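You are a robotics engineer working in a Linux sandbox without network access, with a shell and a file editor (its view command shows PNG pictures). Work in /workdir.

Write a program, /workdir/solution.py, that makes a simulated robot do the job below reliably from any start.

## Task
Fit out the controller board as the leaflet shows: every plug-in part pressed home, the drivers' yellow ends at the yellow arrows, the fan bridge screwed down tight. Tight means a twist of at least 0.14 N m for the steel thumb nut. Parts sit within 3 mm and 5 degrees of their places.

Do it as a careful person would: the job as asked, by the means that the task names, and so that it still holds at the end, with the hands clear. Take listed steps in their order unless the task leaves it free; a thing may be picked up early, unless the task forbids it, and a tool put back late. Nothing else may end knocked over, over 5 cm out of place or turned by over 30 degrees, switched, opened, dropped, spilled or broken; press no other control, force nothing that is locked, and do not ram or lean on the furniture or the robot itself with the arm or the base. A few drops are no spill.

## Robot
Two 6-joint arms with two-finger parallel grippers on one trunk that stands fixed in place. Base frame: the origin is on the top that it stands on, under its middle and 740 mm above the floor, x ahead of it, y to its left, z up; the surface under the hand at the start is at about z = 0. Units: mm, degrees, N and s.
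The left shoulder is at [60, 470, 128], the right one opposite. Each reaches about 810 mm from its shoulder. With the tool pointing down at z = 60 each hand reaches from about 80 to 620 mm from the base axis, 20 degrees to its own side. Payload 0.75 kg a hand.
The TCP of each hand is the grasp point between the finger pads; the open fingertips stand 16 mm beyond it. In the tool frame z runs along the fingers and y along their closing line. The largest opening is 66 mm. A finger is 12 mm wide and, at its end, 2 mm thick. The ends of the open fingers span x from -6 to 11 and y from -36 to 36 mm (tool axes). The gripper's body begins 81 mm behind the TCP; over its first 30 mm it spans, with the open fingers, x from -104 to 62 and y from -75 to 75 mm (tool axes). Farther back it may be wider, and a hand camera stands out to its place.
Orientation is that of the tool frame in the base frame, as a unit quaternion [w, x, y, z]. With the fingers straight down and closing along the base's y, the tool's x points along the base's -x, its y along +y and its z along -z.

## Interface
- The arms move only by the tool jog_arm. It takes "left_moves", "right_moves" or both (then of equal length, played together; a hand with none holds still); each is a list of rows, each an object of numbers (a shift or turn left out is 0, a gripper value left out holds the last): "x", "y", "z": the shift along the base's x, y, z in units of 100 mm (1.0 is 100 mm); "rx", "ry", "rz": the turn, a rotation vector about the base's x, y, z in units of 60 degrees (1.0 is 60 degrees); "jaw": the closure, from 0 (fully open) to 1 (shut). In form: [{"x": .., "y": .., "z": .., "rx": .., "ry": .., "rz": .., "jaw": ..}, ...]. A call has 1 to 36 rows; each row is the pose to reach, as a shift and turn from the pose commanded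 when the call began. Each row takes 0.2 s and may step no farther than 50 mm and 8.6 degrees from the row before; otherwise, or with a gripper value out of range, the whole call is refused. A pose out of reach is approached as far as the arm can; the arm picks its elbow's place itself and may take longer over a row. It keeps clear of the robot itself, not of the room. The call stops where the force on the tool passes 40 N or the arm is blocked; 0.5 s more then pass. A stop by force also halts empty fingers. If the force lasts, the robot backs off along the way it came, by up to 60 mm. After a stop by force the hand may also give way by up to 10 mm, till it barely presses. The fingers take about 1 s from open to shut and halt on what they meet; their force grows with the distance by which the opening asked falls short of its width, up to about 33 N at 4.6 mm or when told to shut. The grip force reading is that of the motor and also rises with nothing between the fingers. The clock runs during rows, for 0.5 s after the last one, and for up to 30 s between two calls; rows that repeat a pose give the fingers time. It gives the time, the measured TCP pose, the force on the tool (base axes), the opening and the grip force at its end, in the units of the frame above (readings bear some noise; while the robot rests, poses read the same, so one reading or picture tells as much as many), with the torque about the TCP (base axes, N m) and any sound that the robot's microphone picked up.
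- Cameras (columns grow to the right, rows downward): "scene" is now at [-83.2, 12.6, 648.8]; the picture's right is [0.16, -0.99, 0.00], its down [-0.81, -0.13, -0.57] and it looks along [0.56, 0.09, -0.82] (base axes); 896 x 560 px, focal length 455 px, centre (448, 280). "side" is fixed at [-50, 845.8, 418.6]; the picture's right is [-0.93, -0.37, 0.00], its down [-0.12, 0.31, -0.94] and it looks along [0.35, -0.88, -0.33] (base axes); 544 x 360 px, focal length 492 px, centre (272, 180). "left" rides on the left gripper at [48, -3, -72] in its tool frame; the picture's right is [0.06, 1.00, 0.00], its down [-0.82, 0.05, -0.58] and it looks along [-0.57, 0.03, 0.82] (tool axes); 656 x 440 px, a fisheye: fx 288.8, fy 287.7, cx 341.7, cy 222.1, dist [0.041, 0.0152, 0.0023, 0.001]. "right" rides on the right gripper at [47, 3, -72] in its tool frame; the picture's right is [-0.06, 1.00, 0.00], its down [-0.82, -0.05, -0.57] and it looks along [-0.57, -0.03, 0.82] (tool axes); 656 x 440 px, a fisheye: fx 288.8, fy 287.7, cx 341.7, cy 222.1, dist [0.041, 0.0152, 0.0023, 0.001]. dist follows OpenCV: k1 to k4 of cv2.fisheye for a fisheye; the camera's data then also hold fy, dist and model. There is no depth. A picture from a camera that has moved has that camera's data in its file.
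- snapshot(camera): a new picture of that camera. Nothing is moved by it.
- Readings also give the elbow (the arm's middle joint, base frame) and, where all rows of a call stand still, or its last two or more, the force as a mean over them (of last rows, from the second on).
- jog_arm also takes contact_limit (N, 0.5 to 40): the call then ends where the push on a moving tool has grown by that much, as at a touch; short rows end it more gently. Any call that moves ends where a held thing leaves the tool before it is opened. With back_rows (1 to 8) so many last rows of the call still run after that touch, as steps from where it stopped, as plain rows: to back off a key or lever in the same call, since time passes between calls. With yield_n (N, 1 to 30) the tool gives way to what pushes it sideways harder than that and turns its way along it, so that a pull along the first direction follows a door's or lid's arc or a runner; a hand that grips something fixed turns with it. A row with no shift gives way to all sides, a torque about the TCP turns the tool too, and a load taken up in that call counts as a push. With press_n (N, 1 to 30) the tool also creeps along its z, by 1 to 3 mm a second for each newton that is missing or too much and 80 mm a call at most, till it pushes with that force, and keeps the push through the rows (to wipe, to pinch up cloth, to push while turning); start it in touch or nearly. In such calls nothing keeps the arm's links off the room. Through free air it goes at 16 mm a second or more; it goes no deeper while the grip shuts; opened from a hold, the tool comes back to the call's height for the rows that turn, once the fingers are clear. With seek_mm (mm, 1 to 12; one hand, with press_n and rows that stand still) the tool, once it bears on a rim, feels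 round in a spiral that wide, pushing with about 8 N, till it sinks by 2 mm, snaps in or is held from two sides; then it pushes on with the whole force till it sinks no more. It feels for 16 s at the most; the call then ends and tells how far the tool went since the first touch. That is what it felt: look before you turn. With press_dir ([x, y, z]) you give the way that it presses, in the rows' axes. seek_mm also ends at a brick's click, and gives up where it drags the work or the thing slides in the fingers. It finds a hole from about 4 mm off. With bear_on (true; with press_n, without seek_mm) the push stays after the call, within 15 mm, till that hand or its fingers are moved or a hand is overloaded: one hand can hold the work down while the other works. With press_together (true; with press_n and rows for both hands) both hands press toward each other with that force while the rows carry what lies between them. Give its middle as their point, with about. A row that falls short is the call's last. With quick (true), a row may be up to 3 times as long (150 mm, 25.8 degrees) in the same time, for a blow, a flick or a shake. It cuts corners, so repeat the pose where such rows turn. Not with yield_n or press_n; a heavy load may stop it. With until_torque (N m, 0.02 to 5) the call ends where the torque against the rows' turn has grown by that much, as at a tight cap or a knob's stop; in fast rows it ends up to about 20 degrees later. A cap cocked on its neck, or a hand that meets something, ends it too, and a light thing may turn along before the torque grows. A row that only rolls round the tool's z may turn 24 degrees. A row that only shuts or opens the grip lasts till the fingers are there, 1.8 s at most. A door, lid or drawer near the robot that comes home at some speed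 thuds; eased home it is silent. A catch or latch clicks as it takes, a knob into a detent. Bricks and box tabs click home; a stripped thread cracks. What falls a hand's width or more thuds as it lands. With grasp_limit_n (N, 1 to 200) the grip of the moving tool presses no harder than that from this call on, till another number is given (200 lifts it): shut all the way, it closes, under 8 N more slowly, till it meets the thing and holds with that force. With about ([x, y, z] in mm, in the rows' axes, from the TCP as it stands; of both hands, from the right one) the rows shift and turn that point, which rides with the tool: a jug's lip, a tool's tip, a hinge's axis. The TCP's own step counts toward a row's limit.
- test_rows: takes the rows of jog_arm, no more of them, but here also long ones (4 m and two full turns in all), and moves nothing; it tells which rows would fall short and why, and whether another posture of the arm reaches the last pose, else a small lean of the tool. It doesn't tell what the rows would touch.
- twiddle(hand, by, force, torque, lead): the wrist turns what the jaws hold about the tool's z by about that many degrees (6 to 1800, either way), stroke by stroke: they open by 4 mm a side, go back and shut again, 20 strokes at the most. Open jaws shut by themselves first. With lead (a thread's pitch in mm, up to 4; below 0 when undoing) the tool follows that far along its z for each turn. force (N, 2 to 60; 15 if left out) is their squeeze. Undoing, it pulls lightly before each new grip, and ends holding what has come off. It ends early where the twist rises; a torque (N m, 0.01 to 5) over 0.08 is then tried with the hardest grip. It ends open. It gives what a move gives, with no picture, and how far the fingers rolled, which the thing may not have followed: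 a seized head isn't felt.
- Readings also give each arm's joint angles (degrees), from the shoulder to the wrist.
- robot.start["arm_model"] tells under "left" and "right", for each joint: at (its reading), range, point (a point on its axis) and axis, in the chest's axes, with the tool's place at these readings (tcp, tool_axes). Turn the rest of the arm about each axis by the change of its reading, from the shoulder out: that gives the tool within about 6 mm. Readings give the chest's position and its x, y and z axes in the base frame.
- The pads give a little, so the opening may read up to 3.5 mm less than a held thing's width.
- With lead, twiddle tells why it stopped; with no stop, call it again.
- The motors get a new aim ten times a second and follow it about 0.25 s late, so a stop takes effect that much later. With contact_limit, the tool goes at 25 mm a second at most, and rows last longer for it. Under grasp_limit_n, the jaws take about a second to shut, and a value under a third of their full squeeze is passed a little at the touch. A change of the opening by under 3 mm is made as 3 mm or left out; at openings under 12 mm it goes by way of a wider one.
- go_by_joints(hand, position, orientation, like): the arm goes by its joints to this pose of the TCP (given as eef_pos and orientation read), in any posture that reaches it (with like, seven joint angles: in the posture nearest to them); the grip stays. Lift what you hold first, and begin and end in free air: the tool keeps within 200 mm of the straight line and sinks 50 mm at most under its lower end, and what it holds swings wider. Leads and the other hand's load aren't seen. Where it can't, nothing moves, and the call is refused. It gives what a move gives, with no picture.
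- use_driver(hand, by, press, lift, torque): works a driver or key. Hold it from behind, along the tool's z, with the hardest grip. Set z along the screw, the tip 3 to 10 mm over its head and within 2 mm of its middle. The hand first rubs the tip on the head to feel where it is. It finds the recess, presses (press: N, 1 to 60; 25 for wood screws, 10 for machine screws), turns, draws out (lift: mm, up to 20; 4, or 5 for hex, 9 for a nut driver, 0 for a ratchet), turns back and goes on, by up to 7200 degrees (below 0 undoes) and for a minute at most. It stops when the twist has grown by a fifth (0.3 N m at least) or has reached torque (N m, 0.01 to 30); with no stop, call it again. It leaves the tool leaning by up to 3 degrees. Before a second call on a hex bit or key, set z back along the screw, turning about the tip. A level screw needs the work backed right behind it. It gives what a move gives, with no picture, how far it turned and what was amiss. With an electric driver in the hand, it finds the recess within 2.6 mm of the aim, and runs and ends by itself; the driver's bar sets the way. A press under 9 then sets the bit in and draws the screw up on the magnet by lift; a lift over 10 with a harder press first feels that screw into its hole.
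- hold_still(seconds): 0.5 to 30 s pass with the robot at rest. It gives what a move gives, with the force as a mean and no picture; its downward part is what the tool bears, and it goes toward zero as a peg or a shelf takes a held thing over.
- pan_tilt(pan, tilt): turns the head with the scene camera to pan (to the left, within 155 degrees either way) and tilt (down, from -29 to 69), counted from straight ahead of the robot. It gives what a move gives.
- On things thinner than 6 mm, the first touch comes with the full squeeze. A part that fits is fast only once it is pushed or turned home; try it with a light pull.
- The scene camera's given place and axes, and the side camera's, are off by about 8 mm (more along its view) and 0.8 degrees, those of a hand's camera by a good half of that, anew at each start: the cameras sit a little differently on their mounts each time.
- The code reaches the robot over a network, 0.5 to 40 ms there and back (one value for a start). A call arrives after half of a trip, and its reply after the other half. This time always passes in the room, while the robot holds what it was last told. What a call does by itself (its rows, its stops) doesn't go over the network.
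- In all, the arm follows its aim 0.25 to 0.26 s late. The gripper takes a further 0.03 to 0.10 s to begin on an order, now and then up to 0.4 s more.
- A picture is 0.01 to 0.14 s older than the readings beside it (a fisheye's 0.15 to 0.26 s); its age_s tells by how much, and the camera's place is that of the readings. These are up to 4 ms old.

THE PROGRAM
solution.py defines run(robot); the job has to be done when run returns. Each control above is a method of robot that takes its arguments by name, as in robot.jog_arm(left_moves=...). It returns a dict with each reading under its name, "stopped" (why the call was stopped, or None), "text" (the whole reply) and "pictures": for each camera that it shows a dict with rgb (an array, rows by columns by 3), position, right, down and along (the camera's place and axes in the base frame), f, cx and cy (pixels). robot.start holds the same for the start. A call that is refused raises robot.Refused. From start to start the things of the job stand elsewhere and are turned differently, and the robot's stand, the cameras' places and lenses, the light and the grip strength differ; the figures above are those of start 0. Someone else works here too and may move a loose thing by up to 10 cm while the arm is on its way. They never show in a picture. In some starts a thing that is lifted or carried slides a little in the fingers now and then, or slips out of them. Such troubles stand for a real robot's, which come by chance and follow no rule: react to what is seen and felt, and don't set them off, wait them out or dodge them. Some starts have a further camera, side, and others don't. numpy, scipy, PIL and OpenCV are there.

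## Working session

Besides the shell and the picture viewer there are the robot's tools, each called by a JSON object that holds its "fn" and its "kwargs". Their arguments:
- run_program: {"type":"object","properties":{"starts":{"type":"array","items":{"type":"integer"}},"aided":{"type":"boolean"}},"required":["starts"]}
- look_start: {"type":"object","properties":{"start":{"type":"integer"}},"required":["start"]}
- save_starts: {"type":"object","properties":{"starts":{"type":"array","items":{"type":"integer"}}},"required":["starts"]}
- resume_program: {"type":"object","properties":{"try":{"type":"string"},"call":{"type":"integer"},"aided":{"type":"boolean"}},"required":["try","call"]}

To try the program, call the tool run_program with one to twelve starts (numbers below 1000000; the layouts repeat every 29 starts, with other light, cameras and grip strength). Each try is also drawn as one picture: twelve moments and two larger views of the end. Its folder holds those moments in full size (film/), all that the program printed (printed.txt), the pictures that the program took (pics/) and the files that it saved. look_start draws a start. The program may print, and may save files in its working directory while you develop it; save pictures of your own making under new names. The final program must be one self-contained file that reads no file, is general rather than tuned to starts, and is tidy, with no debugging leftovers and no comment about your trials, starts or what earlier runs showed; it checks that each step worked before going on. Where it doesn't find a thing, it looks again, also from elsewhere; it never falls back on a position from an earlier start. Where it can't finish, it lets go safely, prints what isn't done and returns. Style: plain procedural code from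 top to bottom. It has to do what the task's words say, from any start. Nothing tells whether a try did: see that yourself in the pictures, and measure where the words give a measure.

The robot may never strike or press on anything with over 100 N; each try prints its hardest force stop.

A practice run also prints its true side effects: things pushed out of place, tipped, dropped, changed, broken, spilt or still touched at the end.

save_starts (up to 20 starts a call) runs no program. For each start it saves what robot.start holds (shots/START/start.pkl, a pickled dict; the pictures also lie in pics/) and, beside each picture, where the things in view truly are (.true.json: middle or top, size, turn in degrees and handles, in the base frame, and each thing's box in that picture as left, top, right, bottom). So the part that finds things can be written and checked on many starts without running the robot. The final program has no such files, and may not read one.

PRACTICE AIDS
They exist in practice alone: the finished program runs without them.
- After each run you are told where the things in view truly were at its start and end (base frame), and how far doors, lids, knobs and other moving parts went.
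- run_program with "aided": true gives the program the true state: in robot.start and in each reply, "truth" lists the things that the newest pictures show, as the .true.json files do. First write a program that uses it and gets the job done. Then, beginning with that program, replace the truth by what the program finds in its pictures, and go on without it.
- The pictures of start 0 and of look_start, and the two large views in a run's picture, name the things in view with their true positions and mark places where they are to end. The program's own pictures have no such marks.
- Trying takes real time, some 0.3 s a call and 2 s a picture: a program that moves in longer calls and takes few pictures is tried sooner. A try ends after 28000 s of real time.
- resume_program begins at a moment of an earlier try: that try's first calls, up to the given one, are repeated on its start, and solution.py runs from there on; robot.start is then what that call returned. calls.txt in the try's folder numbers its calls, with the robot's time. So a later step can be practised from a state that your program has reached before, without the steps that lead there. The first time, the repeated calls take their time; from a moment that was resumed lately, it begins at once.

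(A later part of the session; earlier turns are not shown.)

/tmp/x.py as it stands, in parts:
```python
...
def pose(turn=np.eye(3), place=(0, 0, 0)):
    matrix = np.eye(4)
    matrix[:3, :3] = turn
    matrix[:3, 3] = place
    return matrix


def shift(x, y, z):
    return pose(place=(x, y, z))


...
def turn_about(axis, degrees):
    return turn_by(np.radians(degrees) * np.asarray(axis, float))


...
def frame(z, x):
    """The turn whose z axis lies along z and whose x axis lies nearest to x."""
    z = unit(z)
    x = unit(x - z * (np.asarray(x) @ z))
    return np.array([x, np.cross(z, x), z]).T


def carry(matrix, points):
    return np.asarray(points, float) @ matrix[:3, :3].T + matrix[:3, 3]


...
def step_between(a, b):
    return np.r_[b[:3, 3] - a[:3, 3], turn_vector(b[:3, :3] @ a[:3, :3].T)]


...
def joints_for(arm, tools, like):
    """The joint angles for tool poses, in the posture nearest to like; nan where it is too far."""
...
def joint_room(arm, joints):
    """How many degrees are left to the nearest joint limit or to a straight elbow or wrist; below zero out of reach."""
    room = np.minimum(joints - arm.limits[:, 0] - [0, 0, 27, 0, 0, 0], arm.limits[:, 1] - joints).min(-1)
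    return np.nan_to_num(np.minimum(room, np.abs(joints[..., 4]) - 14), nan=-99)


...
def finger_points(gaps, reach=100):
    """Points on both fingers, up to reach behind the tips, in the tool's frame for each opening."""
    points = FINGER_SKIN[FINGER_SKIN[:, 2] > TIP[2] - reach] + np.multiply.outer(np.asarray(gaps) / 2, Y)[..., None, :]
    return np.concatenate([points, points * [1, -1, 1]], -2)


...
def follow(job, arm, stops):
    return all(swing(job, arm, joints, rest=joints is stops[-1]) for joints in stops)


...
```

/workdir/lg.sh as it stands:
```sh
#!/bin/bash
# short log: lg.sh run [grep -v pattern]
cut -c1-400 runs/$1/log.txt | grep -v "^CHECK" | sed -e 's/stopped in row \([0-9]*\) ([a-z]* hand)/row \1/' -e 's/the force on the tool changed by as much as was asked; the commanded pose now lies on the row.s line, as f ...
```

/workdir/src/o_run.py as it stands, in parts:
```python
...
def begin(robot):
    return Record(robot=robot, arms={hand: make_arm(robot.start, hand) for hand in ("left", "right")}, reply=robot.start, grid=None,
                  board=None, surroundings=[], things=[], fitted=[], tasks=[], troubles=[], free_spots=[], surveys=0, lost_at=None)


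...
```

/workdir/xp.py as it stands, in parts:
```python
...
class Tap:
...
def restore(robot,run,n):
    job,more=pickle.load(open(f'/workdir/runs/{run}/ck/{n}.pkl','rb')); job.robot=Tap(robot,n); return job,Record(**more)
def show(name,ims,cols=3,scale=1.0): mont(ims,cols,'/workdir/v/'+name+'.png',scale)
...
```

```bash
cd /workdir; cat > solution.py <<'EOF'
import sys; sys.path.insert(0,'/workdir')
from xp import *
def rows_to(arm,tools):
    return [dict(zip(("x","y","z","rx","ry","rz"),(step_between(arm.command,t)/np.repeat([100,np.radians(60)],3)).tolist())) for t in tools]
def run(robot):
    job=begin(Tap(robot)); arm=job.arms['left']; out=open('map.txt','w')
    follow(job,arm,[arm.home])
    for bearing in (-58,):
      way=turn_about(Z,bearing)@X
      for yaw in range(-135,180,45):
        first=pose(turn_about(Z,bearing+180+yaw)@frame(-Z,X),arm.shoulder*[1,1,0]+290*way+130*Z)
        follow(job,arm,[joints_for(arm,first,UPRIGHT_WRIST)])
        for tilt in (0,20,40,-20):
            res=[]
            for r in range(240,90,-15):
                turn=turn_about(np.cross(Z,way),tilt)@turn_about(Z,bearing+180+yaw)@frame(-Z,X)
                tool=pose(turn,arm.shoulder*[1,1,0]+r*way+5*Z-turn@TIP)
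                q=joints_for(arm,tool,UPRIGHT_WRIST)
                if joint_room(arm,q)<0: res.append('%d:lim %s'%(r,q.round())); break
                try: rep=robot.test_rows(left_moves=rows_to(arm,[tool@shift(0,0,-60),tool]))
                except robot.Refused as e: res.append(str(e)); break
                t=rep.get('left hand would fall short')
                if t: res.append('%d q%s %s'%(r,q.round(),t[:200])); break
            out.write('%d tilt %d yaw %d %s\n'%(bearing,tilt,yaw,res)); out.flush()
EOF
./lg.sh 031_start21 "" 170 | sed -n '/task 12/,$p' | head -60
```

```text
2551/1869/392 === task 12 nut 
2562/1878/394 inspect nut trust -0.05 met 0.03 true [142.0, 247.0, 7.0] yaw 56.0 tilt 0, off [ -0.3 -13.7 3.5] tilt 91 #163
2577/1890/397 search near [145. 253. 6.] [('nut', '0.52', 'ok')] 
REFUSED go_by_joints it found no way there; nothing moved
2600/1901/398 inspect nut trust 0.47 met 0.72 ok #164
2600/1901/398 plan left worth 2.62 hold 0.94 margin 3.0 slant 1 width 19.6 up [-0.02 0.01 1. ] 
2607/1906/399 reach left 11 met 0.79 [-0. 0.1 0.2 -0.1 -0.1 0. ] fix [ 0. 0.1 0. 0. -0.1 -0. ] #165
2612/1912/400 reach left 0 met 0.79 [-0. -0. 0. -0.1 -0.4 0.1] fix [-0.2 -0.2 0. -0. -0. 0. ] #166
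2618/1920/400 at grip [ 3.95 -1.58 -32.55] gap 29.1 F [-0.5, 1.6, 2.3] 
2622/1922/400 take failed 
2625/1923/400 swing stopped left stopped (left hand): the force on the tool passed its limit at 48 N (the readings are from after the stop); the commanded pose is now the
2626/1925/400 stop left row 1: the force on the tool passed its limit at 56 N (the readings are from after the stop); the commanded pose is now the measured one [-2.7, 4.
2627/1926/400 swing stopped left row 1: the force on the tool passed its limit at 56 N (the readings are from after the stop); the commanded pose is now the measured one 
2629/1927/400 swing stopped left stopped (left hand): the force on the tool passed its limit at 45 N (the readings are from after the stop); the commanded pose is now the
2637/1937/402 inspect nut trust 0.01 met 0.32 true [205.0, 193.0, 7.0] yaw 148.0 tilt 0, off [-2.4 -0.9 8.1] tilt 88 #167
2653/1950/407 search near [199. 226. 7.] [('nut', '0.47', 'ok')] 
2661/1951/407 swing stopped left stopped (left hand): the force on the tool passed its limit at 52 N (the readings are from after the stop); the commanded pose is now the
2670/1961/408 inspect nut trust 0.51 met 0.76 ok #168
2670/1961/409 plan left worth 2.63 hold 0.94 margin 3.0 slant 0 width 19.6 up [-0.01 -0. 1. ] 
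2673/1964/409 reach left 11 met 0.25 [-0.2 -0.5 -0.3 0.5 -0.1 0. ] fix [ 0.1 -0.4 1.3 -0.1 -0.1 -0. ] #169
2676/1966/409 stop left row 4: the force on the tool passed its limit at 52 N (the readings are from after the stop); the commanded pose is now the measured one [0.6, 2.3
2682/1971/409 reach left 0 met 0.24 [-0.1 -0.1 0.2 -0.5 -0.3 0.1] fix [ 1.8 -0.1 1.3 0. 0. 0. ] #170
2685/1973/409 stop left row 3: the force on the tool passed its limit at 44 N (the readings are from after the stop); the commanded pose is now the measured one [1.0, 0.8
2688/1975/409 stop left row 3: the force on the tool passed its limit at 42 N (the readings are from after the stop); the commanded pose is now the measured one [0.4, 3.7
2690/1977/409 stop left row 4: the force on the tool passed its limit at 42 N (the readings are from after the stop); the commanded pose is now the measured one [0.1, 1.6
2693/1979/409 stop left row 3: the force on the tool passed its limit at 43 N (the readings are from after the stop); the commanded pose is now the measured one [-0.1, 2.
2695/1981/409 stop left row 3: the force on the tool passed its limit at 45 N (the readings are from after the stop); the commanded pose is now the measured one [-0.2, 3.
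2697/1983/409 stop left row 3: the force on the tool passed its limit at 43 N (the readings are from after the stop); the commanded pose is now the measured one [0.9, 3.3
2700/1985/410 stop left row 4: the force on the tool passed its limit at 42 N (the readings are from after the stop); the commanded pose is now the measured one [-0.4, 1.
2701/1986/410 at grip [3.38 1.62 2.02] gap 23.8 F [-0.3, 1.9, 7.8] 
2705/1988/410 take failed 
2716/1999/411 inspect nut trust 0.41 met 0.66 ok #171
2716/1999/412 plan left worth 2.54 hold 0.94 margin 1.5 slant 1 width 19.6 up [-0.01 0.01 1. ] 
2720/2002/412 reach left 11 met 0.53 [-0.2 -0. -0. 0.2 -0. 0. ] fix [ 2.3 -1.5 1.5 -0.4 -0. 0.4] #172
2723/2004/412 stop left row 4: the force on the tool passed its limit at 49 N (the readings are from after the stop); the commanded pose is now the measured one [-1.2, 1.
2725/2006/412 stop left row 3: the force on the tool passed its limit at 58 N (the readings are from after the stop); the commanded pose is now the measured one [0.9, -2.
2727/2008/412 stop left row 5: the force on the tool passed its limit at 40 N (the readings are from after the stop); the commanded pose is now the measured one [1.1, 1.9
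2730/2010/412 stop left row 3: the force on the tool passed its limit at 40 N (the readings are from after the stop); the commanded pose is now the measured one [-1.5, 1.
2730/2012/412 reach left 0 met 0.00 [ 0. 0. 0. -0. -0. 0.] fix [ 0. 0.4 -1. 0.1 0.1 -0. ] #173
2734/2014/412 take failed 
REFUSED go_by_joints it found no way there; nothing moved
REFUSED go_by_joints it found no way there; nothing moved
2750/2025/414 inspect nut trust 0.57 met 0.82 ok #174
2750/2025/415 plan left worth 2.37 hold 0.94 margin 3.0 slant 1 width 19.6 up [-0.01 0.01 1. ] 
REFUSED go_by_joints it found no way there; nothing moved
2752/2028/415 reach left 11 met 0.77 [-0. 0. -0.1 0.1 0. -0.1] fix [-0.1 0.2 -0.3 0.1 0.1 0. ] #175
2756/2034/415 reach left 0 met 0.81 [-0.1 0.1 0.1 0.3 -0.2 0. ] fix [-0. 0.3 -0.4 0.1 0. -0. ] #176
2762/2042/415 at grip [ 9.88 0.8 -25.69] gap 29.1 F [-0.7, 0.7, 1.8] 
2766/2044/415 take failed 
REFUSED go_by_joints it found no way there; nothing moved
2767/2046/415 stop left row 1: the arm was blocked (arm near the robot's body); the commanded pose is now the measured one [1.1, -1.2, 0.5] 
REFUSED go_by_joints it found no way there; nothing moved
2767/2047/415 swing stopped left row 1: the arm was blocked (arm near the robot's body); the commanded pose is now the measured one 
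REFUSED go_by_joints it found no way there; nothing moved
REFUSED go_by_joints it found no way there; nothing moved
2782/2058/420 inspect nut trust 0.53 met 0.78 ok #177
2782/2058/423 plan left aside worth 0.98 hold 0.72 margin 3.0 slant 14 width 19.6 up [ 0.01 -0.02 1. ] 
2788/2061/424 reach left 11 met 0.84 [ 0.1 0.1 -0.3 0.1 0.1 0. ] fix [ 0.6 -0.3 0.2 -0.1 -0. 0.1] #178
2799/2067/424 reach left 0 met 0.88 [ 0.1 0.1 -0.1 0. 0. 0. ] fix [ 3. -2.4 0.2 -0.3 -0.1 0.4] #179
2824/2075/424 at grip [ -8.11 -23.79 -50.27] gap 29.1 F [3.4, -2.7, -0.4] 
```

{"fn": "run_program", "kwargs": {"starts": [21]}}

```text
start 21: the program ran to its end; ended at 24 s after 211 calls; force stops 0; side effects: none; picture: runs/033_start21/film.png
truly, at the start (base frame, mm): fan bridge middle [458.0, 210.0, 23.0], turned -76.0 degrees; stepper driver middle [290.0, 374.0, 18.0], turned -90.0 degrees; stepper driver middle [287.0, 347.0, 14.0], turned 82.0 degrees; stepper driver middle [452.0, 346.0, 12.0], turned -39.0 degrees; stepper driver middle [342.0, 284.0, 8.0], turned -23.0 degrees; red fuse middle [180.0, 99.0, 3.0], turned -157.0 degrees; blue fuse middle [301.0, 13.0, 9.0], turned 124.0 degrees; grey relay middle [432.0, -86.0, 8.0], turned 93.0 degrees; memory stick middle [282.0, -20.0, 28.0], turned -93.0 degrees; green terminal plug middle [236.0, 7.0, 12.0], turned -55.0 degrees; orange terminal plug middle [253.0, -39.0, 12.0], turned -147.0 degrees; black terminal plug middle [368.0, -102.0, 5.0], turned -86.0 degrees; steel thumb nut middle [196.0, 220.0, 7.0], turned 172.0 degrees; steel thumb nut middle [142.0, 247.0, 7.0], turned 56.0 degrees; driver holder middle [290.0, 348.0, 6.0], turned -90.0 degrees; red scrap tray middle [295.0, 472.0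, 12.0], turned -90.0 degrees
truly, at the end (base frame, mm): fan bridge middle [458.0, 210.0, 23.0], turned -76.0 degrees; stepper driver middle [290.0, 374.0, 18.0], turned -90.0 degrees; stepper driver middle [287.0, 347.0, 14.0], turned 82.0 degrees; stepper driver middle [452.0, 346.0, 12.0], turned -39.0 degrees; stepper driver middle [342.0, 284.0, 8.0], turned -23.0 degrees; red fuse middle [180.0, 99.0, 3.0], turned -157.0 degrees; blue fuse middle [301.0, 13.0, 9.0], turned 124.0 degrees; grey relay middle [432.0, -86.0, 8.0], turned 93.0 degrees; memory stick middle [282.0, -20.0, 28.0], turned -93.0 degrees; green terminal plug middle [236.0, 7.0, 12.0], turned -55.0 degrees; orange terminal plug middle [253.0, -39.0, 12.0], turned -147.0 degrees; black terminal plug middle [368.0, -102.0, 5.0], turned -86.0 degrees; steel thumb nut middle [196.0, 220.0, 7.0], turned 172.0 degrees; steel thumb nut middle [142.0, 247.0, 7.0], turned 56.0 degrees; driver holder middle [290.0, 348.0, 6.0], turned -90.0 degrees; plug holder middle [305.0, 5.0, 8.0], turned -93.0 degrees
```

```bash
cd /workdir; cat runs/033_start21/map.txt | cut -c1-260
```

```text
-58 tilt 0 yaw -135 ["165 q[  59. -100.  144.   -0.   46. -134.] row 2 (row 2: the arm would meet the robot's body; short by 39.0 mm and 0.0 degrees; no clear posture reaches the last pose from here; it does with the tool turned by [13.0, 8.0, 0.0] degrees abo
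-58 tilt 20 yaw -135 ["135 q[  59.  -88.  137.    0.   61. -135.] row 2 (row 2: the arm would meet the robot's body; short by 35.0 mm and 0.0 degrees; no clear posture reaches the last pose from here)"]
-58 tilt 40 yaw -135 ["120 q[  59.  -73.  129.    0.   74. -135.] row 2 (row 2: the arm would meet the robot's body; short by 24.0 mm and 0.0 degrees; no clear posture reaches the last pose from here)"]
-58 tilt -20 yaw -135 ["210 q[  59. -104.  150.   -1.   23. -133.] row 2 (row 2: the arm would meet the robot's body; short by 22.0 mm and 0.0 degrees; no clear posture reaches the last pose from here; it does with the tool turned by [14.0, -3.0, 4.0] degrees 
-58 tilt 0 yaw -90 ["165 q[  59. -100.  144.   -0.   46.  -89.] row 2 (row 2: the arm would meet the robot's body; short by 43.0 mm and 0.0 degrees; no clear posture reaches the last pose from here; it does with the tool turned by [13.0, 8.0, 0.0] degrees abou
-58 tilt 20 yaw -90 ["135 q[ 59. -88. 137.   0.  61. -89.] row 2 (row 2: the arm would meet the robot's body; short by 40.0 mm and 0.0 degrees; no clear posture reaches the last pose from here)"]
-58 tilt 40 yaw -90 ["135 q[ 59. -71. 126.   0.  75. -90.] row 2 (row 2: the arm would meet the robot's body; short by 5.0 mm and 0.0 degrees; no clear posture reaches the last pose from here; it does with the tool turned by [25.0, 16.0, 0.0] degrees about th"
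-58 tilt -20 yaw -90 ["210 q[  59. -103.  150.   -1.   23.  -88.] row 2 (row 2: the arm would meet the robot's body; short by 25.0 mm and 0.0 degrees; no clear posture reaches the last pose from here; it does with the tool turned by [13.0, 8.0, 0.0] degrees ab
-58 tilt 0 yaw -45 ["150 q[  59. -102.  146.   -0.   47.  -44.] row 2 (row 2: the arm would meet the robot's body; short by 27.0 mm and 0.0 degrees; no clear posture reaches the last pose from here; it does with the tool turned by [13.0, 8.0, 0.0] degrees abou
-58 tilt 20 yaw -45 ["120 q[ 59. -90. 139.   0.  61. -45.] row 2 (row 2: the arm would meet the robot's body; short by 25.0 mm and 0.0 degrees; no clear posture reaches the last pose from here)"]
-58 tilt 40 yaw -45 ["105 q[ 59. -74. 131.   0.  73. -45.] row 2 (row 2: the arm would meet the robot's body; short by 29.0 mm and 0.0 degrees; no clear posture reaches the last pose from here)"]
-58 tilt -20 yaw -45 ["180 q[  59. -111.  154.   -1.   27.  -43.] row 2 (row 2: the arm would meet the robot's body; short by 60.0 mm and 0.0 degrees; no clear posture reaches the last pose from here; it does with the tool turned by [4.0, 14.0, -4.0] degrees a
-58 tilt 0 yaw 0 ["120 q[  58. -110.  150.   -0.   50.   -0.] row 2 (row 2: the arm would meet the robot's body; short by 56.0 mm and 0.0 degrees; no clear posture reaches the last pose from here; it does with the tool turned by [7.0, 29.0, 0.0] degrees about 
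-58 tilt 20 yaw 0 ["105 q[ 58. -93. 142.  -0.  61.  -0.] row 2 (row 2: the arm would meet the robot's body; short by 36.0 mm and 0.0 degrees; no clear posture reaches the last pose from here)"]
-58 tilt 40 yaw 0 []
-58 tilt -20 yaw 0 ["195 q[  58. -107.  152.    0.   25.   -0.] row 2 (row 2: the arm would meet the robot's body; short by 14.0 mm and 0.0 degrees; no clear posture reaches the last pose from here; it does with the tool turned by [4.0, 14.0, -4.0] degrees abo
-58 tilt 0 yaw 45 ["165 q[ 57. -99. 143.  -0.  46.  44.] row 2 (row 2: the arm would meet the robot's body; short by 27.0 mm and 0.0 degrees; no clear posture reaches the last pose from here; it does with the tool turned by [3.0, 15.0, 0.0] degrees about th"]
-58 tilt 20 yaw 45 ["135 q[ 57. -87. 136.  -0.  61.  45.] row 2 (row 2: the arm would meet the robot's body; short by 24.0 mm and 0.0 degrees; no clear posture reaches the last pose from here)"]
-58 tilt 40 yaw 45 ["120 q[ 58. -72. 128.  -0.  74.  45.] row 2 (row 2: the arm would meet the robot's body; short by 26.0 mm and 0.0 degrees; no clear posture reaches the last pose from here)"]
-58 tilt -20 yaw 45 ["195 q[  57. -107.  152.    1.   25.   43.] row 2 (row 2: the arm would meet the robot's body; short by 55.0 mm and 0.0 degrees; no clear posture reaches the last pose from here; it does with the tool turned by [-7.0, 12.0, -5.0] degrees a
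-58 tilt 0 yaw 90 ["165 q[  57. -100.  144.   -0.   46.   89.] row 2 (row 2: the arm would meet the robot's body; short by 43.0 mm and 0.0 degrees; no clear posture reaches the last pose from here; it does with the tool turned by [3.0, 15.0, 0.0] degrees about
-58 tilt 20 yaw 90 ["135 q[ 57. -88. 137.  -0.  61.  89.] row 2 (row 2: the arm would meet the robot's body; short by 41.0 mm and 0.0 degrees; no clear posture reaches the last pose from here)"]
-58 tilt 40 yaw 90 ["135 q[ 57. -71. 126.  -0.  75.  90.] row 2 (row 2: the arm would meet the robot's body; short by 4.0 mm and 0.0 degrees; no clear posture reaches the last pose from here; it does with the tool turned by [9.0, 25.0, 14.0] degrees about th"]
-58 tilt -20 yaw 90 ["210 q[  57. -103.  150.    1.   23.   88.] row 2 (row 2: the arm would meet the robot's body; short by 25.0 mm and 0.0 degrees; no clear posture reaches the last pose from here; it does with the tool turned by [4.0, 14.0, -4.0] degrees ab
-58 tilt 0 yaw 135 ["150 q[  57. -104.  147.   -0.   47.  134.] row 2 (row 2: the arm would meet the robot's body; short by 40.0 mm and 0.0 degrees; no clear posture reaches the last pose from here; it does with the tool turned by [13.0, 8.0, 0.0] degrees abou
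-58 tilt 20 yaw 135 ["135 q[ 57. -88. 137.  -0.  61. 135.] row 2 (row 2: the arm would meet the robot's body; short by 5.0 mm and 0.0 degrees; no clear posture reaches the last pose from here; it does with the tool turned by [4.0, 14.0, 4.0] degrees about the"
-58 tilt 40 yaw 135 ["105 q[ 57. -75. 132.  -0.  73. 135.] row 2 (row 2: the arm would meet the robot's body; short by 29.0 mm and 0.0 degrees; no clear posture reaches the last pose from here)"]
-58 tilt -20 yaw 135 ["210 q[  57. -104.  150.    1.   23.  133.] row 2 (row 2: the arm would meet the robot's body; short by 7.0 mm and 0.0 degrees; no clear posture reaches the last pose from here; it does with the tool turned by [-7.0, 12.0, -5.0] degrees a
```

```bash
cd /workdir; cat > t71.py <<'EOF'
from xp import *
import re
sh=np.array([60,470,0.]); bearing=-58; way=turn_about(Z,bearing)@X
for l in open('runs/033_start21/map.txt'):
    m=re.match(r'-58 tilt (-?\d+) yaw (-?\d+) \[(?:"(\d+) q.*?short by (\d+))?',l); tilt,yaw=int(m[1]),int(m[2]); r=int(m[3] or 90)
    out=[]
    for rr in (r,r+15):
        turn=turn_about(np.cross(Z,way),tilt)@turn_about(Z,bearing+180+yaw)@frame(-Z,X)
        tool=pose(turn,sh+rr*way+5*Z-turn@TIP)
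        P=carry(tool,BODY_SKIN); F=carry(tool,finger_points(66))
        rad=lambda P:norm(P[:,:2]-sh[:2],axis=1)
        out.append('body %.0f z%.0f  fing %.0f z%.0f'%(rad(P).min(),P[rad(P).argmin(),2],rad(F).min(),F[rad(F).argmin(),2]))
    print(tilt,yaw,r,m[4],'FAIL',out[0],'| OK',out[1])
EOF
timeout 100 python3 t71.py; sed -n 1,200p src/b_models.py | cut -c1-190 | sed -n '1,166p'
```

```text
0 -135 165 39 FAIL body 64 z102  fing 105 z63 | OK body 78 z102  fing 120 z63
20 -135 135 35 FAIL body 73 z132  fing 99 z81 | OK body 87 z135  fing 113 z81
40 -135 120 24 FAIL body 104 z152  fing 101 z23 | OK body 118 z152  fing 115 z23
-20 -135 210 22 FAIL body 41 z277  fing 120 z74 | OK body 56 z277  fing 135 z74
0 -90 165 43 FAIL body 89 z102  fing 106 z63 | OK body 104 z102  fing 121 z63
20 -90 135 40 FAIL body 97 z122  fing 96 z70 | OK body 112 z122  fing 111 z70
40 -90 135 5 FAIL body 140 z128  fing 108 z27 | OK body 155 z128  fing 123 z27
-20 -90 210 25 FAIL body 61 z284  fing 122 z75 | OK body 76 z284  fing 137 z75
0 -45 150 27 FAIL body 76 z102  fing 91 z101 | OK body 91 z102  fing 106 z101
20 -45 120 25 FAIL body 84 z122  fing 86 z81 | OK body 99 z122  fing 101 z81
40 -45 105 29 FAIL body 111 z127  fing 86 z23 | OK body 126 z127  fing 101 z23
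-20 -45 180 60 FAIL body 15 z278  fing 92 z74 | OK body 30 z278  fing 107 z74
0 0 120 56 FAIL body 57 z102  fing 101 z101 | OK body 72 z102  fing 115 z101
20 0 105 36 FAIL body 79 z118  fing 106 z7 | OK body 94 z118  fing 120 z7
40 0 90 None FAIL body 104 z120  fing 92 z8 | OK body 119 z120  fing 106 z8
-20 0 195 14 FAIL body 49 z285  fing 142 z86 | OK body 64 z285  fing 157 z86
0 45 165 27 FAIL body 91 z102  fing 106 z101 | OK body 106 z102  fing 121 z101
20 45 135 24 FAIL body 99 z122  fing 101 z81 | OK body 114 z122  fing 115 z81
40 45 120 26 FAIL body 126 z127  fing 101 z23 | OK body 141 z127  fing 115 z23
-20 45 195 55 FAIL body 30 z278  fing 107 z74 | OK body 45 z278  fing 122 z74
0 90 165 43 FAIL body 89 z102  fing 106 z63 | OK body 104 z102  fing 121 z63
20 90 135 41 FAIL body 97 z122  fing 96 z70 | OK body 112 z122  fing 111 z70
40 90 135 4 FAIL body 140 z128  fing 108 z27 | OK body 155 z128  fing 123 z27
-20 90 210 25 FAIL body 61 z284  fing 122 z75 | OK body 76 z284  fing 137 z75
0 135 150 40 FAIL body 50 z102  fing 90 z63 | OK body 64 z102  fing 105 z63
20 135 135 5 FAIL body 73 z132  fing 99 z81 | OK body 87 z135  fing 113 z81
40 135 105 29 FAIL body 90 z146  fing 86 z23 | OK body 104 z152  fing 101 z23
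-20 135 210 7 FAIL body 41 z277  fing 120 z74 | OK body 56 z277  fing 135 z74


# ---------------------------------------------------------------- the things of the job

# Each paint's red, green and blue, how much its shade varies and how much it gleams.
PAINTS = {
    "mat": (77, 110, 159, 0.28, 0.001), "holder": (188, 189, 189, 0.38, 0.013), "pcb": (30, 98, 56, 0.3, 0.05),
    "steel": (135, 138, 141, 0.45, 0.2), "brass": (80, 85, 20, 0.8, 0.004), "yellow": (185, 160, 25, 0.5, 0.04),
    "socket": (52, 54, 51, 1.2, 0.002), "hole": (36, 36, 35, 1.5, 0.002), "red socket": (127, 48, 41, 0.4, 0.025),
    "blue socket": (48, 81, 135, 0.6, 0.006), "green socket": (47, 98, 57, 0.8, 0.004), "teal": (68, 107, 118, 0.3, 0.003),
    "orange socket": (125, 66, 20, 0.8, 0.015), "finger": (30, 30, 29, 0.9, 0.002), "black": (46, 47, 47, 1.2, 0.003),
    "navy": (48, 82, 155, 0.85, 0.004), "groove": (20, 34, 68, 0.9, 0.002), "purple": (69, 43, 105, 0.45, 0.03),
    "gold": (125, 100, 35, 0.7, 0.018), "copper": (85, 56, 38, 1.0, 0.008), "red": (185, 42, 33, 0.45, 0.03),
    "blue": (54, 114, 200, 0.42, 0.018), "green": (76, 155, 94, 0.55, 0.006), "orange": (188, 104, 52, 0.55, 0.03),
    "grey": (152, 153, 156, 0.45, 0.003), "cream": (171, 166, 154, 0.55, 0.04), "tray": (151, 37, 36, 0.55, 0.005),
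    "paper": (209, 212, 204, 0.6, 0.009), "wood": (215, 185, 135, 0.35, 0.002)}
PAINT_NAMES = list(PAINTS)
PAINT_COLOURS = np.array(list(PAINTS.values()))[:, :3]
SHINY = np.array([name in ("steel", "brass", "gold", "copper") for name in PAINTS])

PCB_TOP, SOCKET_TOP, POST_TOP, STUD_TOP = 12.0, 22.0, 47.7, 66.5
DRIVER_SOCKETS = [(36, 48), (36, 16), (36, -16), (36, -48)]
POSTS = [(36, 80), (36, -80)]
SOCKETS = {"red fuse": (-6, 70), "blue fuse": (-6, 26), "relay": (-6, -22), "memory stick": (-6, -70),
           "green plug": (-44, 55), "orange plug": (-44, 0), "black plug": (-44, -55)}
STICK_POCKET = (-22, -26.2, 16)
PLUG_WIDTHS = {"green plug": 20, "orange plug": 15, "black plug": 10}


def socket_solids(x, y, length, width, heights, paint, slots):
    """A block with slots (offset in y, length, width) marked on its top."""
    top = heights[1]
    return [block(x, y, length, width, heights, paint)] + \
        [block(x, y + offset, along, across, (top - 0.5, top + 0.03), "hole", "mark") for offset, along, across in slots]


def board_solids():
    heights = (PCB_TOP, SOCKET_TOP)
    solids = [block(0, 0, 130.5, 198.5, (0, 10.3), "steel"), block(0, 0, 123.7, 191.7, (10.3, PCB_TOP), "pcb"),
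              block(0, 0, 175.2, 23.2, (0, 2.7), "steel")]
    solids += [cylinder(x, 0, 4.8, (2.7, 6), "steel") for x in (-77, 77)]
    for x, y in DRIVER_SOCKETS:
        solids += socket_solids(x, y, 23.8, 18.8, heights, "socket", [(6.35, 20, 2.3), (-6.35, 20, 2.3)])
        solids.append(prism([(15.8, y - 7.5), (23.1, y), (15.8, y + 7.5)], (PCB_TOP - 0.5, PCB_TOP + 0.03), "yellow", "mark"))
    for colour in ("red", "blue"):
        solids += socket_solids(*SOCKETS[colour + " fuse"], 10.8, 23.8, heights, colour + " socket", [(0, 2.2, 16)])
    solids += socket_solids(*SOCKETS["relay"], 17.8, 25.8, heights, "socket", [(6.5, 7.8, 2.3), (-6.5, 7.8, 2.3)])
    solids += socket_solids(*SOCKETS["memory stick"], 9.8, 17.8, heights, "socket", [(0, 6, 13.6)])
    for name, paint in zip(PLUG_WIDTHS, ("green socket", "orange socket", "socket")):
        width = PLUG_WIDTHS[name]
        solids += socket_solids(*SOCKETS[name], 11.8, width + 4.1, heights, paint, [(0, 7.9, width + 0.7)])
    for x, y in POSTS:
        solids += [cylinder(x, y, 4.8, (PCB_TOP, POST_TOP), "brass"), cylinder(x, y, 2.3, (POST_TOP, STUD_TOP), "steel")]
    return solids + [cylinder(-44, y, 3.9, (PCB_TOP, 20.5), "black") for y in (85, -85)]


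def driver_holder_solids():
    solids = [block(0, 0, 169.8, 100, (0, 5.6), "holder")]
    for y in (26, -26):
        for x in (0, 50):
            solids += socket_solids(x, y, 27.6, 22.6, (5.6, 11.9), "holder", [(6.35, 20, 2.3), (-6.35, 20, 2.3)])
        solids.append(cylinder(-55, y, 2, (5.6, 10), "holder"))
    return solids


def plug_holder_solids():
    heights = (5.6, 14)
    solids = [block(0, 0, 169.8, 100, (0, 5.6), "holder")]
    for y in (26, -26):
        solids += socket_solids(-62, y, 9.8, 24, heights, "holder", [(0, 2.2, 16)])
    solids += socket_solids(-22, 26, 15.4, 23, heights, "holder", [(6.5, 7.8, 2.3), (-6.5, 7.8, 2.3)])
    solids += socket_solids(*STICK_POCKET[:2], 13.6, 20.5, (5.6, 16), "holder", [(0, 6, 13.6)])
    for x, y, width in ((22, 26, 20), (22, -26, 15), (64, 0, 10)):
        solids += socket_solids(x, y, 15.5, width + 8.2, heights, "holder", [(0, 7.9, width + 0.7)])
    return solids


def bridge_solids():
    solids = [block(0, 0, 44, 183.6, (0, 6), "teal"), block(0, 0, 39.2, 39.2, (6, 21), "black"),
              cylinder(0, 0, 8.3, (20.5, 21.03), "steel", "mark")]
    solids += [cylinder(0, y, 2.9, (-0.03, 6.03), "hole", "mark") for y in (80, -80)]
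    return solids + [cylinder(x, y, 2.6, (20.5, 21.03), "steel", "mark", 8) for x in (16, -16) for y in (16, -16)]


def rest_solids():
    return [block(0, 0, 30, 150, (0, 3), "holder")] + [block(0, y, 50, 10, (0, 12), "holder") for y in (56, -56)]


def tray_solids():
    return [block(0, 0, 170, 100, (0, 2), "tray")] + [block(x, 0, 2, 100, (2, 24), "tray") for x in (84, -84)] \
        + [block(0, y, 166, 2, (2, 24), "tray") for y in (49, -49)]


def leaflet_solids():
    """A leaning sheet and the room behind it, from its lower edge."""
    return [loft([(0, -210, 0), (200, -210, 0), (200, 210, 0), (0, 210, 0)],
                 [(152, -210, 260), (200, -210, 260), (200, 210, 260), (152, 210, 260)], "paper")]


def bench_solids():
    """The bare top beside the mat, from the mat's edge."""
    return [box((-400, 400), (-300, 0), (-1, 0.05), "wood", "mark"), box((-400, 400), (-300, 0), (-2, -1), "wood", "hull")]


def finger_solids(side):
    """A finger in the tool's frame when the jaws are shut."""
    sections = [[(x, side * y, z) for x, y in ((x0, y0), (x1, y0), (x1, y1), (x0, y1))] for x0, x1, y0, y1, z in
                ((-1.7, 8.2, 0, 2, 16.3), (-19.3, 17.4, 5, 25.7, -32), (-26, 30, 6.5, 26, -42), (-26, 31, 8, 26, -81))]
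    return [loft(near, far, "finger") for near, far in zip(sections, sections[1:])]


# A part's frame has its origin where it bears on its socket, and the board's axes once it is home.

def driver_solids():
    solids = [box((-5.2, 10.1), (-7.6, 7.6), (2.4, 4.05), "purple"), box((-10.2, -5.2), (-7.6, 7.6), (2.35, 4.95), "yellow"),
              box((-4.5, 9.4), (-6.35, 6.35), (4.05, 17), "navy")]
    solids += [block(2.45, y, 13.96, 1.6, (7, 17.03), "groove", "mark") for y in (np.arange(4) - 1.5) * 2.85]
    for y in (-6.35, 6.35):
        solids += [block(0, y, 20.15, 2.45, (0, 2.4), "black"), block(0, y, 18.6, 0.9, (-6.1, 0), "gold", "hull")]
        solids += [block(x, y, 0.8, 0.8, (-6.1, 0), "gold", "mark") for x in (np.arange(8) - 3.5) * 2.54]
    return solids


def fuse_solids(paint):
    return [block(0, 0, 4.6, 18.8, (0, 12.2), paint)] + [block(0, y, 0.5, 5.4, (-6.8, 0), "steel") for y in (-4.65, 4.65)]


def relay_solids():
    return [block(0, 0, 14.9, 22.8, (0, 24.8), "grey")] + [block(0, y, 6.1, 1, (-7.9, 0), "copper") for y in (-6.5, 6.5)]


def stick_solids():
    return [block(0, 0, 7.5, 16, (0.8, 33), "cream"), block(0, 0, 4.5, 12, (-9.6, 0.8), "steel")]


def plug_solids(paint, width):
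    solids = [block(0, 0, 11.7, width, (0, 13.9), paint), block(0, 0, 6.4, width - 0.75, (-8.1, 0), paint)]
    for y in np.arange(2.5 - width / 2, width / 2, 5):
        solids += [box((-5.88, 5.88), (y - 1.45, y + 1.45), (4.15, 7.45), "hole", "mark"),
                   cylinder(0, y, 1.6, (13.5, 13.93), "steel", "mark", 8)]
    return solids


def nut_solids():
    return [cylinder(0, 0, 9.65, (4, 13.1), "steel", sides=16), cylinder(0, 0, 7, (0, 4), "steel"),
            cylinder(0, 0, 2.9, (12.5, 13.13), "hole", "mark"), cylinder(0, 0, 2.7, (-0.03, 0.5), "hole", "mark")]


PART_SOLIDS = {"driver": driver_solids(), "red fuse": fuse_solids("red"), "blue fuse": fuse_solids("blue"),
               "relay": relay_solids(), "memory stick": stick_solids(), "nut": nut_solids(),
               **{name: plug_solids(name.split()[0], width) for name, width in PLUG_WIDTHS.items()}}
SHAPES = {kind: make_shape(solids, 2.0) for kind, solids in PART_SOLIDS.items()}
SHAPES.update({kind: make_shape(solids, 5.0) for kind, solids in (
    ("board", board_solids()), ("driver holder", driver_holder_solids()), ("plug holder", plug_holder_solids()),
    ("bridge", bridge_solids()), ("rest", rest_solids()), ("tray", tray_solids()), ("leaflet", leaflet_solids()),
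    ("bench", bench_solids()))})
FAINTNESS = {"memory stick": 2.0}
FINGERS = {side: make_shape(finger_solids(side), 3.0) for side in (1, -1)}


def make_thing(kind, place):
    return Record(kind=kind, shape=SHAPES[kind], pose=place)


def centre_of(thing):
    return carry(thing.pose, thing.shape.middle)
```

```bash
cd /workdir; for d in runs/031_*; do echo $d $(stat -c %y $d/survey.pkl | cut -c12-19) $(stat -c %y $d/log.txt | cut -c12-19) $(tail -1 $d/log.txt | cut -c1-40); done; cat src/f_search.py | sed -n '120,256p'; cat src/e_edges.py | sed -n '45,84p'
```

```text
runs/031_start21 18:28:11 19:26:59 3580/2515/605 done 12 nut False rss 322
runs/031_start22 18:28:18 19:08:08 2607/1761/245 done 13 nut True rss 310
runs/031_start23 18:27:30 19:27:16 3518/2496/627 done 13 nut True rss 322
runs/031_start24 18:27:37 19:13:25 2918/2018/307 done 13 nut True rss 310
runs/031_start25 18:28:04 19:08:03 2575/1759/226 done 13 nut True rss 314
runs/031_start26 18:27:39 19:28:36 3580/2455/365 done 13 nut True rss 315
runs/031_start27 18:27:38 19:08:05 2566/1720/233 done 13 nut True rss 310
runs/031_start28 18:27:47 19:09:12 2628/1783/240 done 13 nut True rss 311
runs/031_start29 18:28:13 19:08:26 2579/1780/241 done 13 nut True rss 314
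runs/031_start43 18:27:35 19:17:08 3083/2235/443 done 13 nut False rss 332
runs/031_start44 18:28:01 19:06:52 2474/1669/268 done 13 nut True rss 325
runs/031_start63 18:27:45 19:28:54 3422/2481/658 done 9 orange plug True rs
        paints[paint] = blur(paint_evidence(patch.cells, patch.background, paint) * patch.usable, 0.5 * softness)
    spread = cv2.dilate(patch.lines, cv2.getStructuringElement(cv2.MORPH_ELLIPSE, (2 * int(softness) + 1,) * 2))
    return paints.ravel(), np.moveaxis(blur(spread, 0.6 * softness), 2, 0).ravel()


def quick_scores(kind, patches, maps, turns, middles):
    table, total = aspects(kind), 0
    for patch, (paints, lines) in zip(patches, maps):
        aspect = (np.einsum("hij,hi->hj", turns, patch.eye - middles) @ ASPECT_DIRECTIONS.T).argmax(1)
        into = (turns.transpose(0, 2, 1) @ patch.axes).astype(np.float32)
        points = table.points[aspect] @ into + ((middles - patch.eye) @ patch.axes).astype(np.float32)[:, None]
        spots = points[..., :2] * (np.float32(patch.depth / PATCH_CELL / patch.scale) / points[..., 2:]) + np.float32(PATCH / 2)
        spots = np.clip(spots, 0, PATCH - 1).astype(np.int32)
        spots = spots[..., 1] * PATCH + spots[..., 0]
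        seen = points[..., 2] < patch.ranges.ravel()[spots] + 4
        tangents = table.tangents[aspect] @ into[:, :, :2]
        bearings = np.rint(np.arctan2(tangents[..., 1], tangents[..., 0]) * (BEARINGS / np.pi)).astype(np.int32) % BEARINGS
        faces = paints[table.paints[aspect] * PATCH ** 2 + spots[:, :SAMPLES]] * seen[:, :SAMPLES]
        edges = lines[bearings * PATCH ** 2 + spots[:, SAMPLES:]] * seen[:, SAMPLES:]
        nearness = (patch.depth / points[:, 0, 2]) ** 2
        total = total + nearness * (faces.mean(1) * table.areas[aspect] + 4 * patch.scale * edges.mean(1) * table.lengths[aspect])
    return total / len(patches)


def lowest_points(kind, turns, middles):
    shape = SHAPES[kind]
    return (turns[:, 2] @ (shape.corners - shape.middle).T).min(1) + middles[:, 2]


def evolve(kind, patches, turns, middles, stages, freedom=np.eye(6)):
    """Shakes poses ever more finely, as far as freedom lets them move, and keeps those that agree best with the patches."""
    random = np.random.default_rng(3)
    for keep, brood, shake, twist, softness in stages:
        maps = [patch_maps(patch, kind, softness) for patch in patches]
        steps = random.normal(size=(keep, brood, 6)) * np.repeat([shake * patches[0].scale, twist], 3) @ freedom
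        steps[:, 0] = 0
        turns = Rotation.from_rotvec(steps[..., 3:].reshape(-1, 3)).as_matrix() @ np.repeat(turns[:keep], brood, 0)
        middles = (middles[:keep, None] + steps[..., :3]).reshape(-1, 3)
        middles[:, 2] -= np.minimum(lowest_points(kind, turns, middles), 0)
        scores = quick_scores(kind, patches, maps, turns, middles).reshape(keep, brood)
        best = np.arange(keep) * brood + scores.argmax(1)
        best = best[np.argsort(-scores.max(1))]
        turns, middles = turns[best], middles[best]
        repeats = np.tril(likeness(kind, turns, turns) > np.cos(1.5 * twist + 0.1), -1).any(1)
        order = np.argsort(repeats, kind="stable")
        turns, middles = turns[order], middles[order]
    return [pose(turn, middle - turn @ SHAPES[kind].middle) for turn, middle in zip(turns[:6], middles)]


def likely_poses(kind, patches, centre):
    """The few poses of a part near centre that agree best with the patches, by a search over all its turns."""
    yaws = Rotation.from_rotvec(np.outer(np.arange(24) * np.pi / 12, Z)).as_matrix()
    turns = np.r_[(yaws[:, None] @ FLAT_TURNS).reshape(-1, 3, 3), Rotation.random(500, np.random.default_rng(4)).as_matrix()]
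    return evolve(kind, patches, turns, np.tile(centre, (len(turns), 1)), STAGES)


def nearby_poses(kind, patches, guess, freedom=np.eye(6)):
    """The few poses near a guess that agree best with the patches."""
    turns, middles = np.tile(guess[:3, :3], (100, 1, 1)), np.tile(carry(guess, SHAPES[kind].middle), (100, 1))
    return evolve(kind, patches, turns, middles, [(100, 6, 3, 0.35, 3), *STAGES[2:]], freedom)[:4]


def likeness(kind, first, second):
    """The cosine of the angle between turns, where turns that a part's symmetry makes alike count as the same."""
    axes = np.einsum("aik,bik->abk", first, second)
    if kind == "nut":
        return axes[..., 2]
    sideways = axes[..., 0] + axes[..., 1]
    return (axes[..., 2] + (sideways if kind == "driver" else np.abs(sideways)) - 1) / 2


def refine(thing, views, known, reaches=(3, 2, 1.5, 1.2), prior=np.diag(np.repeat([3, 0.15], 3) ** -2.0), anchor=None):
    """Moves a thing till its edges meet those in the views. Returns the share of its edges that were met."""
    first = thing.pose if anchor is None else anchor
    for number, reach in enumerate(reaches):
        if number % 2 == 0:
            seen = [visible_edges(view, thing, known) for view in views]
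        matrix, pull = prior, prior @ step_between(thing.pose, first)
        met = total = 0
        for view, edges in zip(views, seen):
            if len(edges.index):
                misses, weights, moves = edge_terms(view, thing.pose, edges, reach)
                weights = weights * thing.shape.boldness[edges.index]
                met += np.sum(weights * tapered(misses, 1.5))
                total += np.sum(np.minimum(edges.spans, 6) / 6 * thing.shape.boldness[edges.index])
                weighted = moves.T * weights * tapered(misses, 1.2 * reach) / 0.5 ** 2
                matrix, pull = matrix + weighted @ moves, pull + weighted @ misses
        thing.pose = nudged(thing.pose, np.linalg.solve(matrix, pull))
    thing.certainty = matrix
    return FAINTNESS.get(thing.kind, 1) * met / max(total, 1)


def exact_score(thing, patches):
    """The evidence of the colours for a thing, in mm2 a view, from drawing it into the patches."""
    total = 0
    for patch in patches:
        hits = trace([thing], patch.eye, patch.rays.reshape(-1, 3))
        own = (hits.things == 0) & (hits.ranges < patch.ranges.ravel() + 1)
        evidence = paint_evidence(patch.cells.ravel()[own], patch.background.ravel()[own], hits.paints[own])
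        total += evidence @ patch.usable.ravel()[own] * PATCH_CELL ** 2
    return total / len(patches)


def judged(kind, places, views, known, patches, **options):
    """The best of some guesses at a part's pose, each refined. Its trust is above zero as far as it is really there."""
    found = []
    for place in places:
        thing = Record(kind=kind, shape=SHAPES[kind], pose=place)
        thing.met = refine(thing, views, known, **options)
        colour = exact_score(thing, patches)
        thing.score = colour / FAINTNESS.get(kind, 1) ** 2 + 900 * thing.met
        thing.colour = colour / (2.5 * (thing.shape.radius / patches[0].scale) ** 2)
        thing.trust = (thing.met - 0.25) * np.clip(thing.colour, 0.25, 1) * (1.5 if kind == "driver" else 1)
        found.append(thing)
    return max(found, key=lambda thing: thing.score)


def rests(thing, known):
    """Whether a part lies on something, without its body being sunk into anything."""
    points = carry(thing.pose, thing.shape.edges.points)
    near = [other for other in known if norm(centre_of(other) - centre_of(thing)) < other.shape.radius + thing.shape.radius]
    gaps = np.min([points[:, 2]] + [clearance(other.shape.bulk, carry(inverse(other.pose), points)) for other in near], 0)
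    return gaps.min() < 2.5 and np.quantile(gaps[thing.shape.edges.points[:, 2] >= 0], 0.03) > -2.5


def fit_part(kind, centre, views, known, guesses=(), least_colour=-np.inf):
    """The part of this kind that lies near centre, as the views show it. A poor fit is searched round if its colours speak for it."""
    patches = [make_patch(view, centre, known, 4 if kind == "bridge" else 1) for view in views]
    found = judged(kind, [*guesses, *likely_poses(kind, patches, centre)], views, known, patches)
    if found.met < 0.55 and found.colour > least_colour:
        middle = found.shape.middle
        flips = [found.pose @ shift(*middle) @ pose(turn_about(axis, 180)) @ shift(*-middle) for axis in (X, Y)]
        nearby = [place for first in (found.pose, *flips, *guesses) for place in nearby_poses(kind, patches, first)[:3]]
        found = judged(kind, [found.pose, *nearby], views, known, patches)
    if not rests(found, known):
        found.trust *= 0.4
    return found
    tones = np.sqrt(PAINT_COLOURS[paints] * (0.75 + 0.25 * normals[..., 2:]))
    seen = (own & (np.abs(depths) < slack)).any(0) & (depths > -slack).all(0) & (spans > 0.7)
    seen &= (paints[0] != paints[1]) | (np.sum(normals[0] * normals[1], 1) < 0.85) | (depths.max(0) > 4)
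    return Record(index=index[seen], points=edges.points[index[seen]], across=across[seen], spans=spans[seen],
                  changes=(tones[1] - tones[0])[seen] * ~SHINY[paints[:, seen]].any(0)[:, None],
                  paints=paints[:, seen], own=own[:, seen])


def edge_terms(view, place, edges, reach):
    """Looks for each edge up to reach pixels to both sides of where a thing at this place would show it.

    Returns how far off each was found, its weight, and how a nudge of the thing moves it."""
    eye, points = view.pose[:3, 3], carry(place, edges.points)
    sizes = norm(points - eye, axis=1, keepdims=True) / PIXELS_PER_RADIAN
    across = unit(edges.across - unit(points - eye) * np.sum(edges.across * unit(points - eye), 1, keepdims=True))
    middle = pixels_of(view, points)
    sideways = pixels_of(view, points + across * sizes) - middle
    lengthways = pixels_of(view, points + np.cross(across, unit(points - eye)) * sizes) - middle
    lengthways *= np.minimum(edges.spans, 9)[:, None] / 3
    steps = np.arange(-np.ceil(2 * reach) - 3, np.ceil(2 * reach) + 4) / 2
    pixels = middle[:, None, None] + steps[:, None, None] * sideways[:, None, None] \
        + np.array([-1, 0, 1])[:, None] * lengthways[:, None, None]
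    profile = sample(view.sharp, pixels).mean(2)
    slopes = (profile[:, 3:-1] + profile[:, 4:] - profile[:, 1:-3] - profile[:, :-4]) / 3
    to_tones = 0.5 / np.sqrt(profile[:, 3:-3] + 4)
    before, here, after = (norm(part * to_tones, axis=2) for part in (slopes[:, :-2], slopes[:, 1:-1], slopes[:, 2:]))
    agreement = np.einsum("nsk,nk->ns", slopes[:, 1:-1] * to_tones, unit(edges.changes)) / (here + 1e-6)
    sureness = np.clip(norm(edges.changes, axis=1, keepdims=True) / 2.5, 0, 1)
    offsets = steps[3:-3] + 0.25 * (before - after) / np.minimum(before + after - 2 * here, -1e-6)
    scores = ((here > before) & (here >= after)) * here ** 2 / (here ** 2 + view.grain ** 2) * here ** 0.25
    scores *= 1 - sureness * np.clip(0.55 - agreement, 0, 0.95)
    best = (scores * np.exp(-0.5 * (steps[3:-3] / (0.6 * reach)) ** 2)).argmax(1)
    rows = np.arange(len(best))
    weights = np.minimum(scores[rows, best], 1) * np.minimum(edges.spans, 6) / 6
    moves = np.c_[across, np.cross(points - place[:3, 3], across)] / sizes
    return np.clip(offsets[rows, best], -reach, reach), weights, moves


def tapered(misses, width):
    return np.maximum(0, 1 - (misses / width) ** 2) ** 2
```

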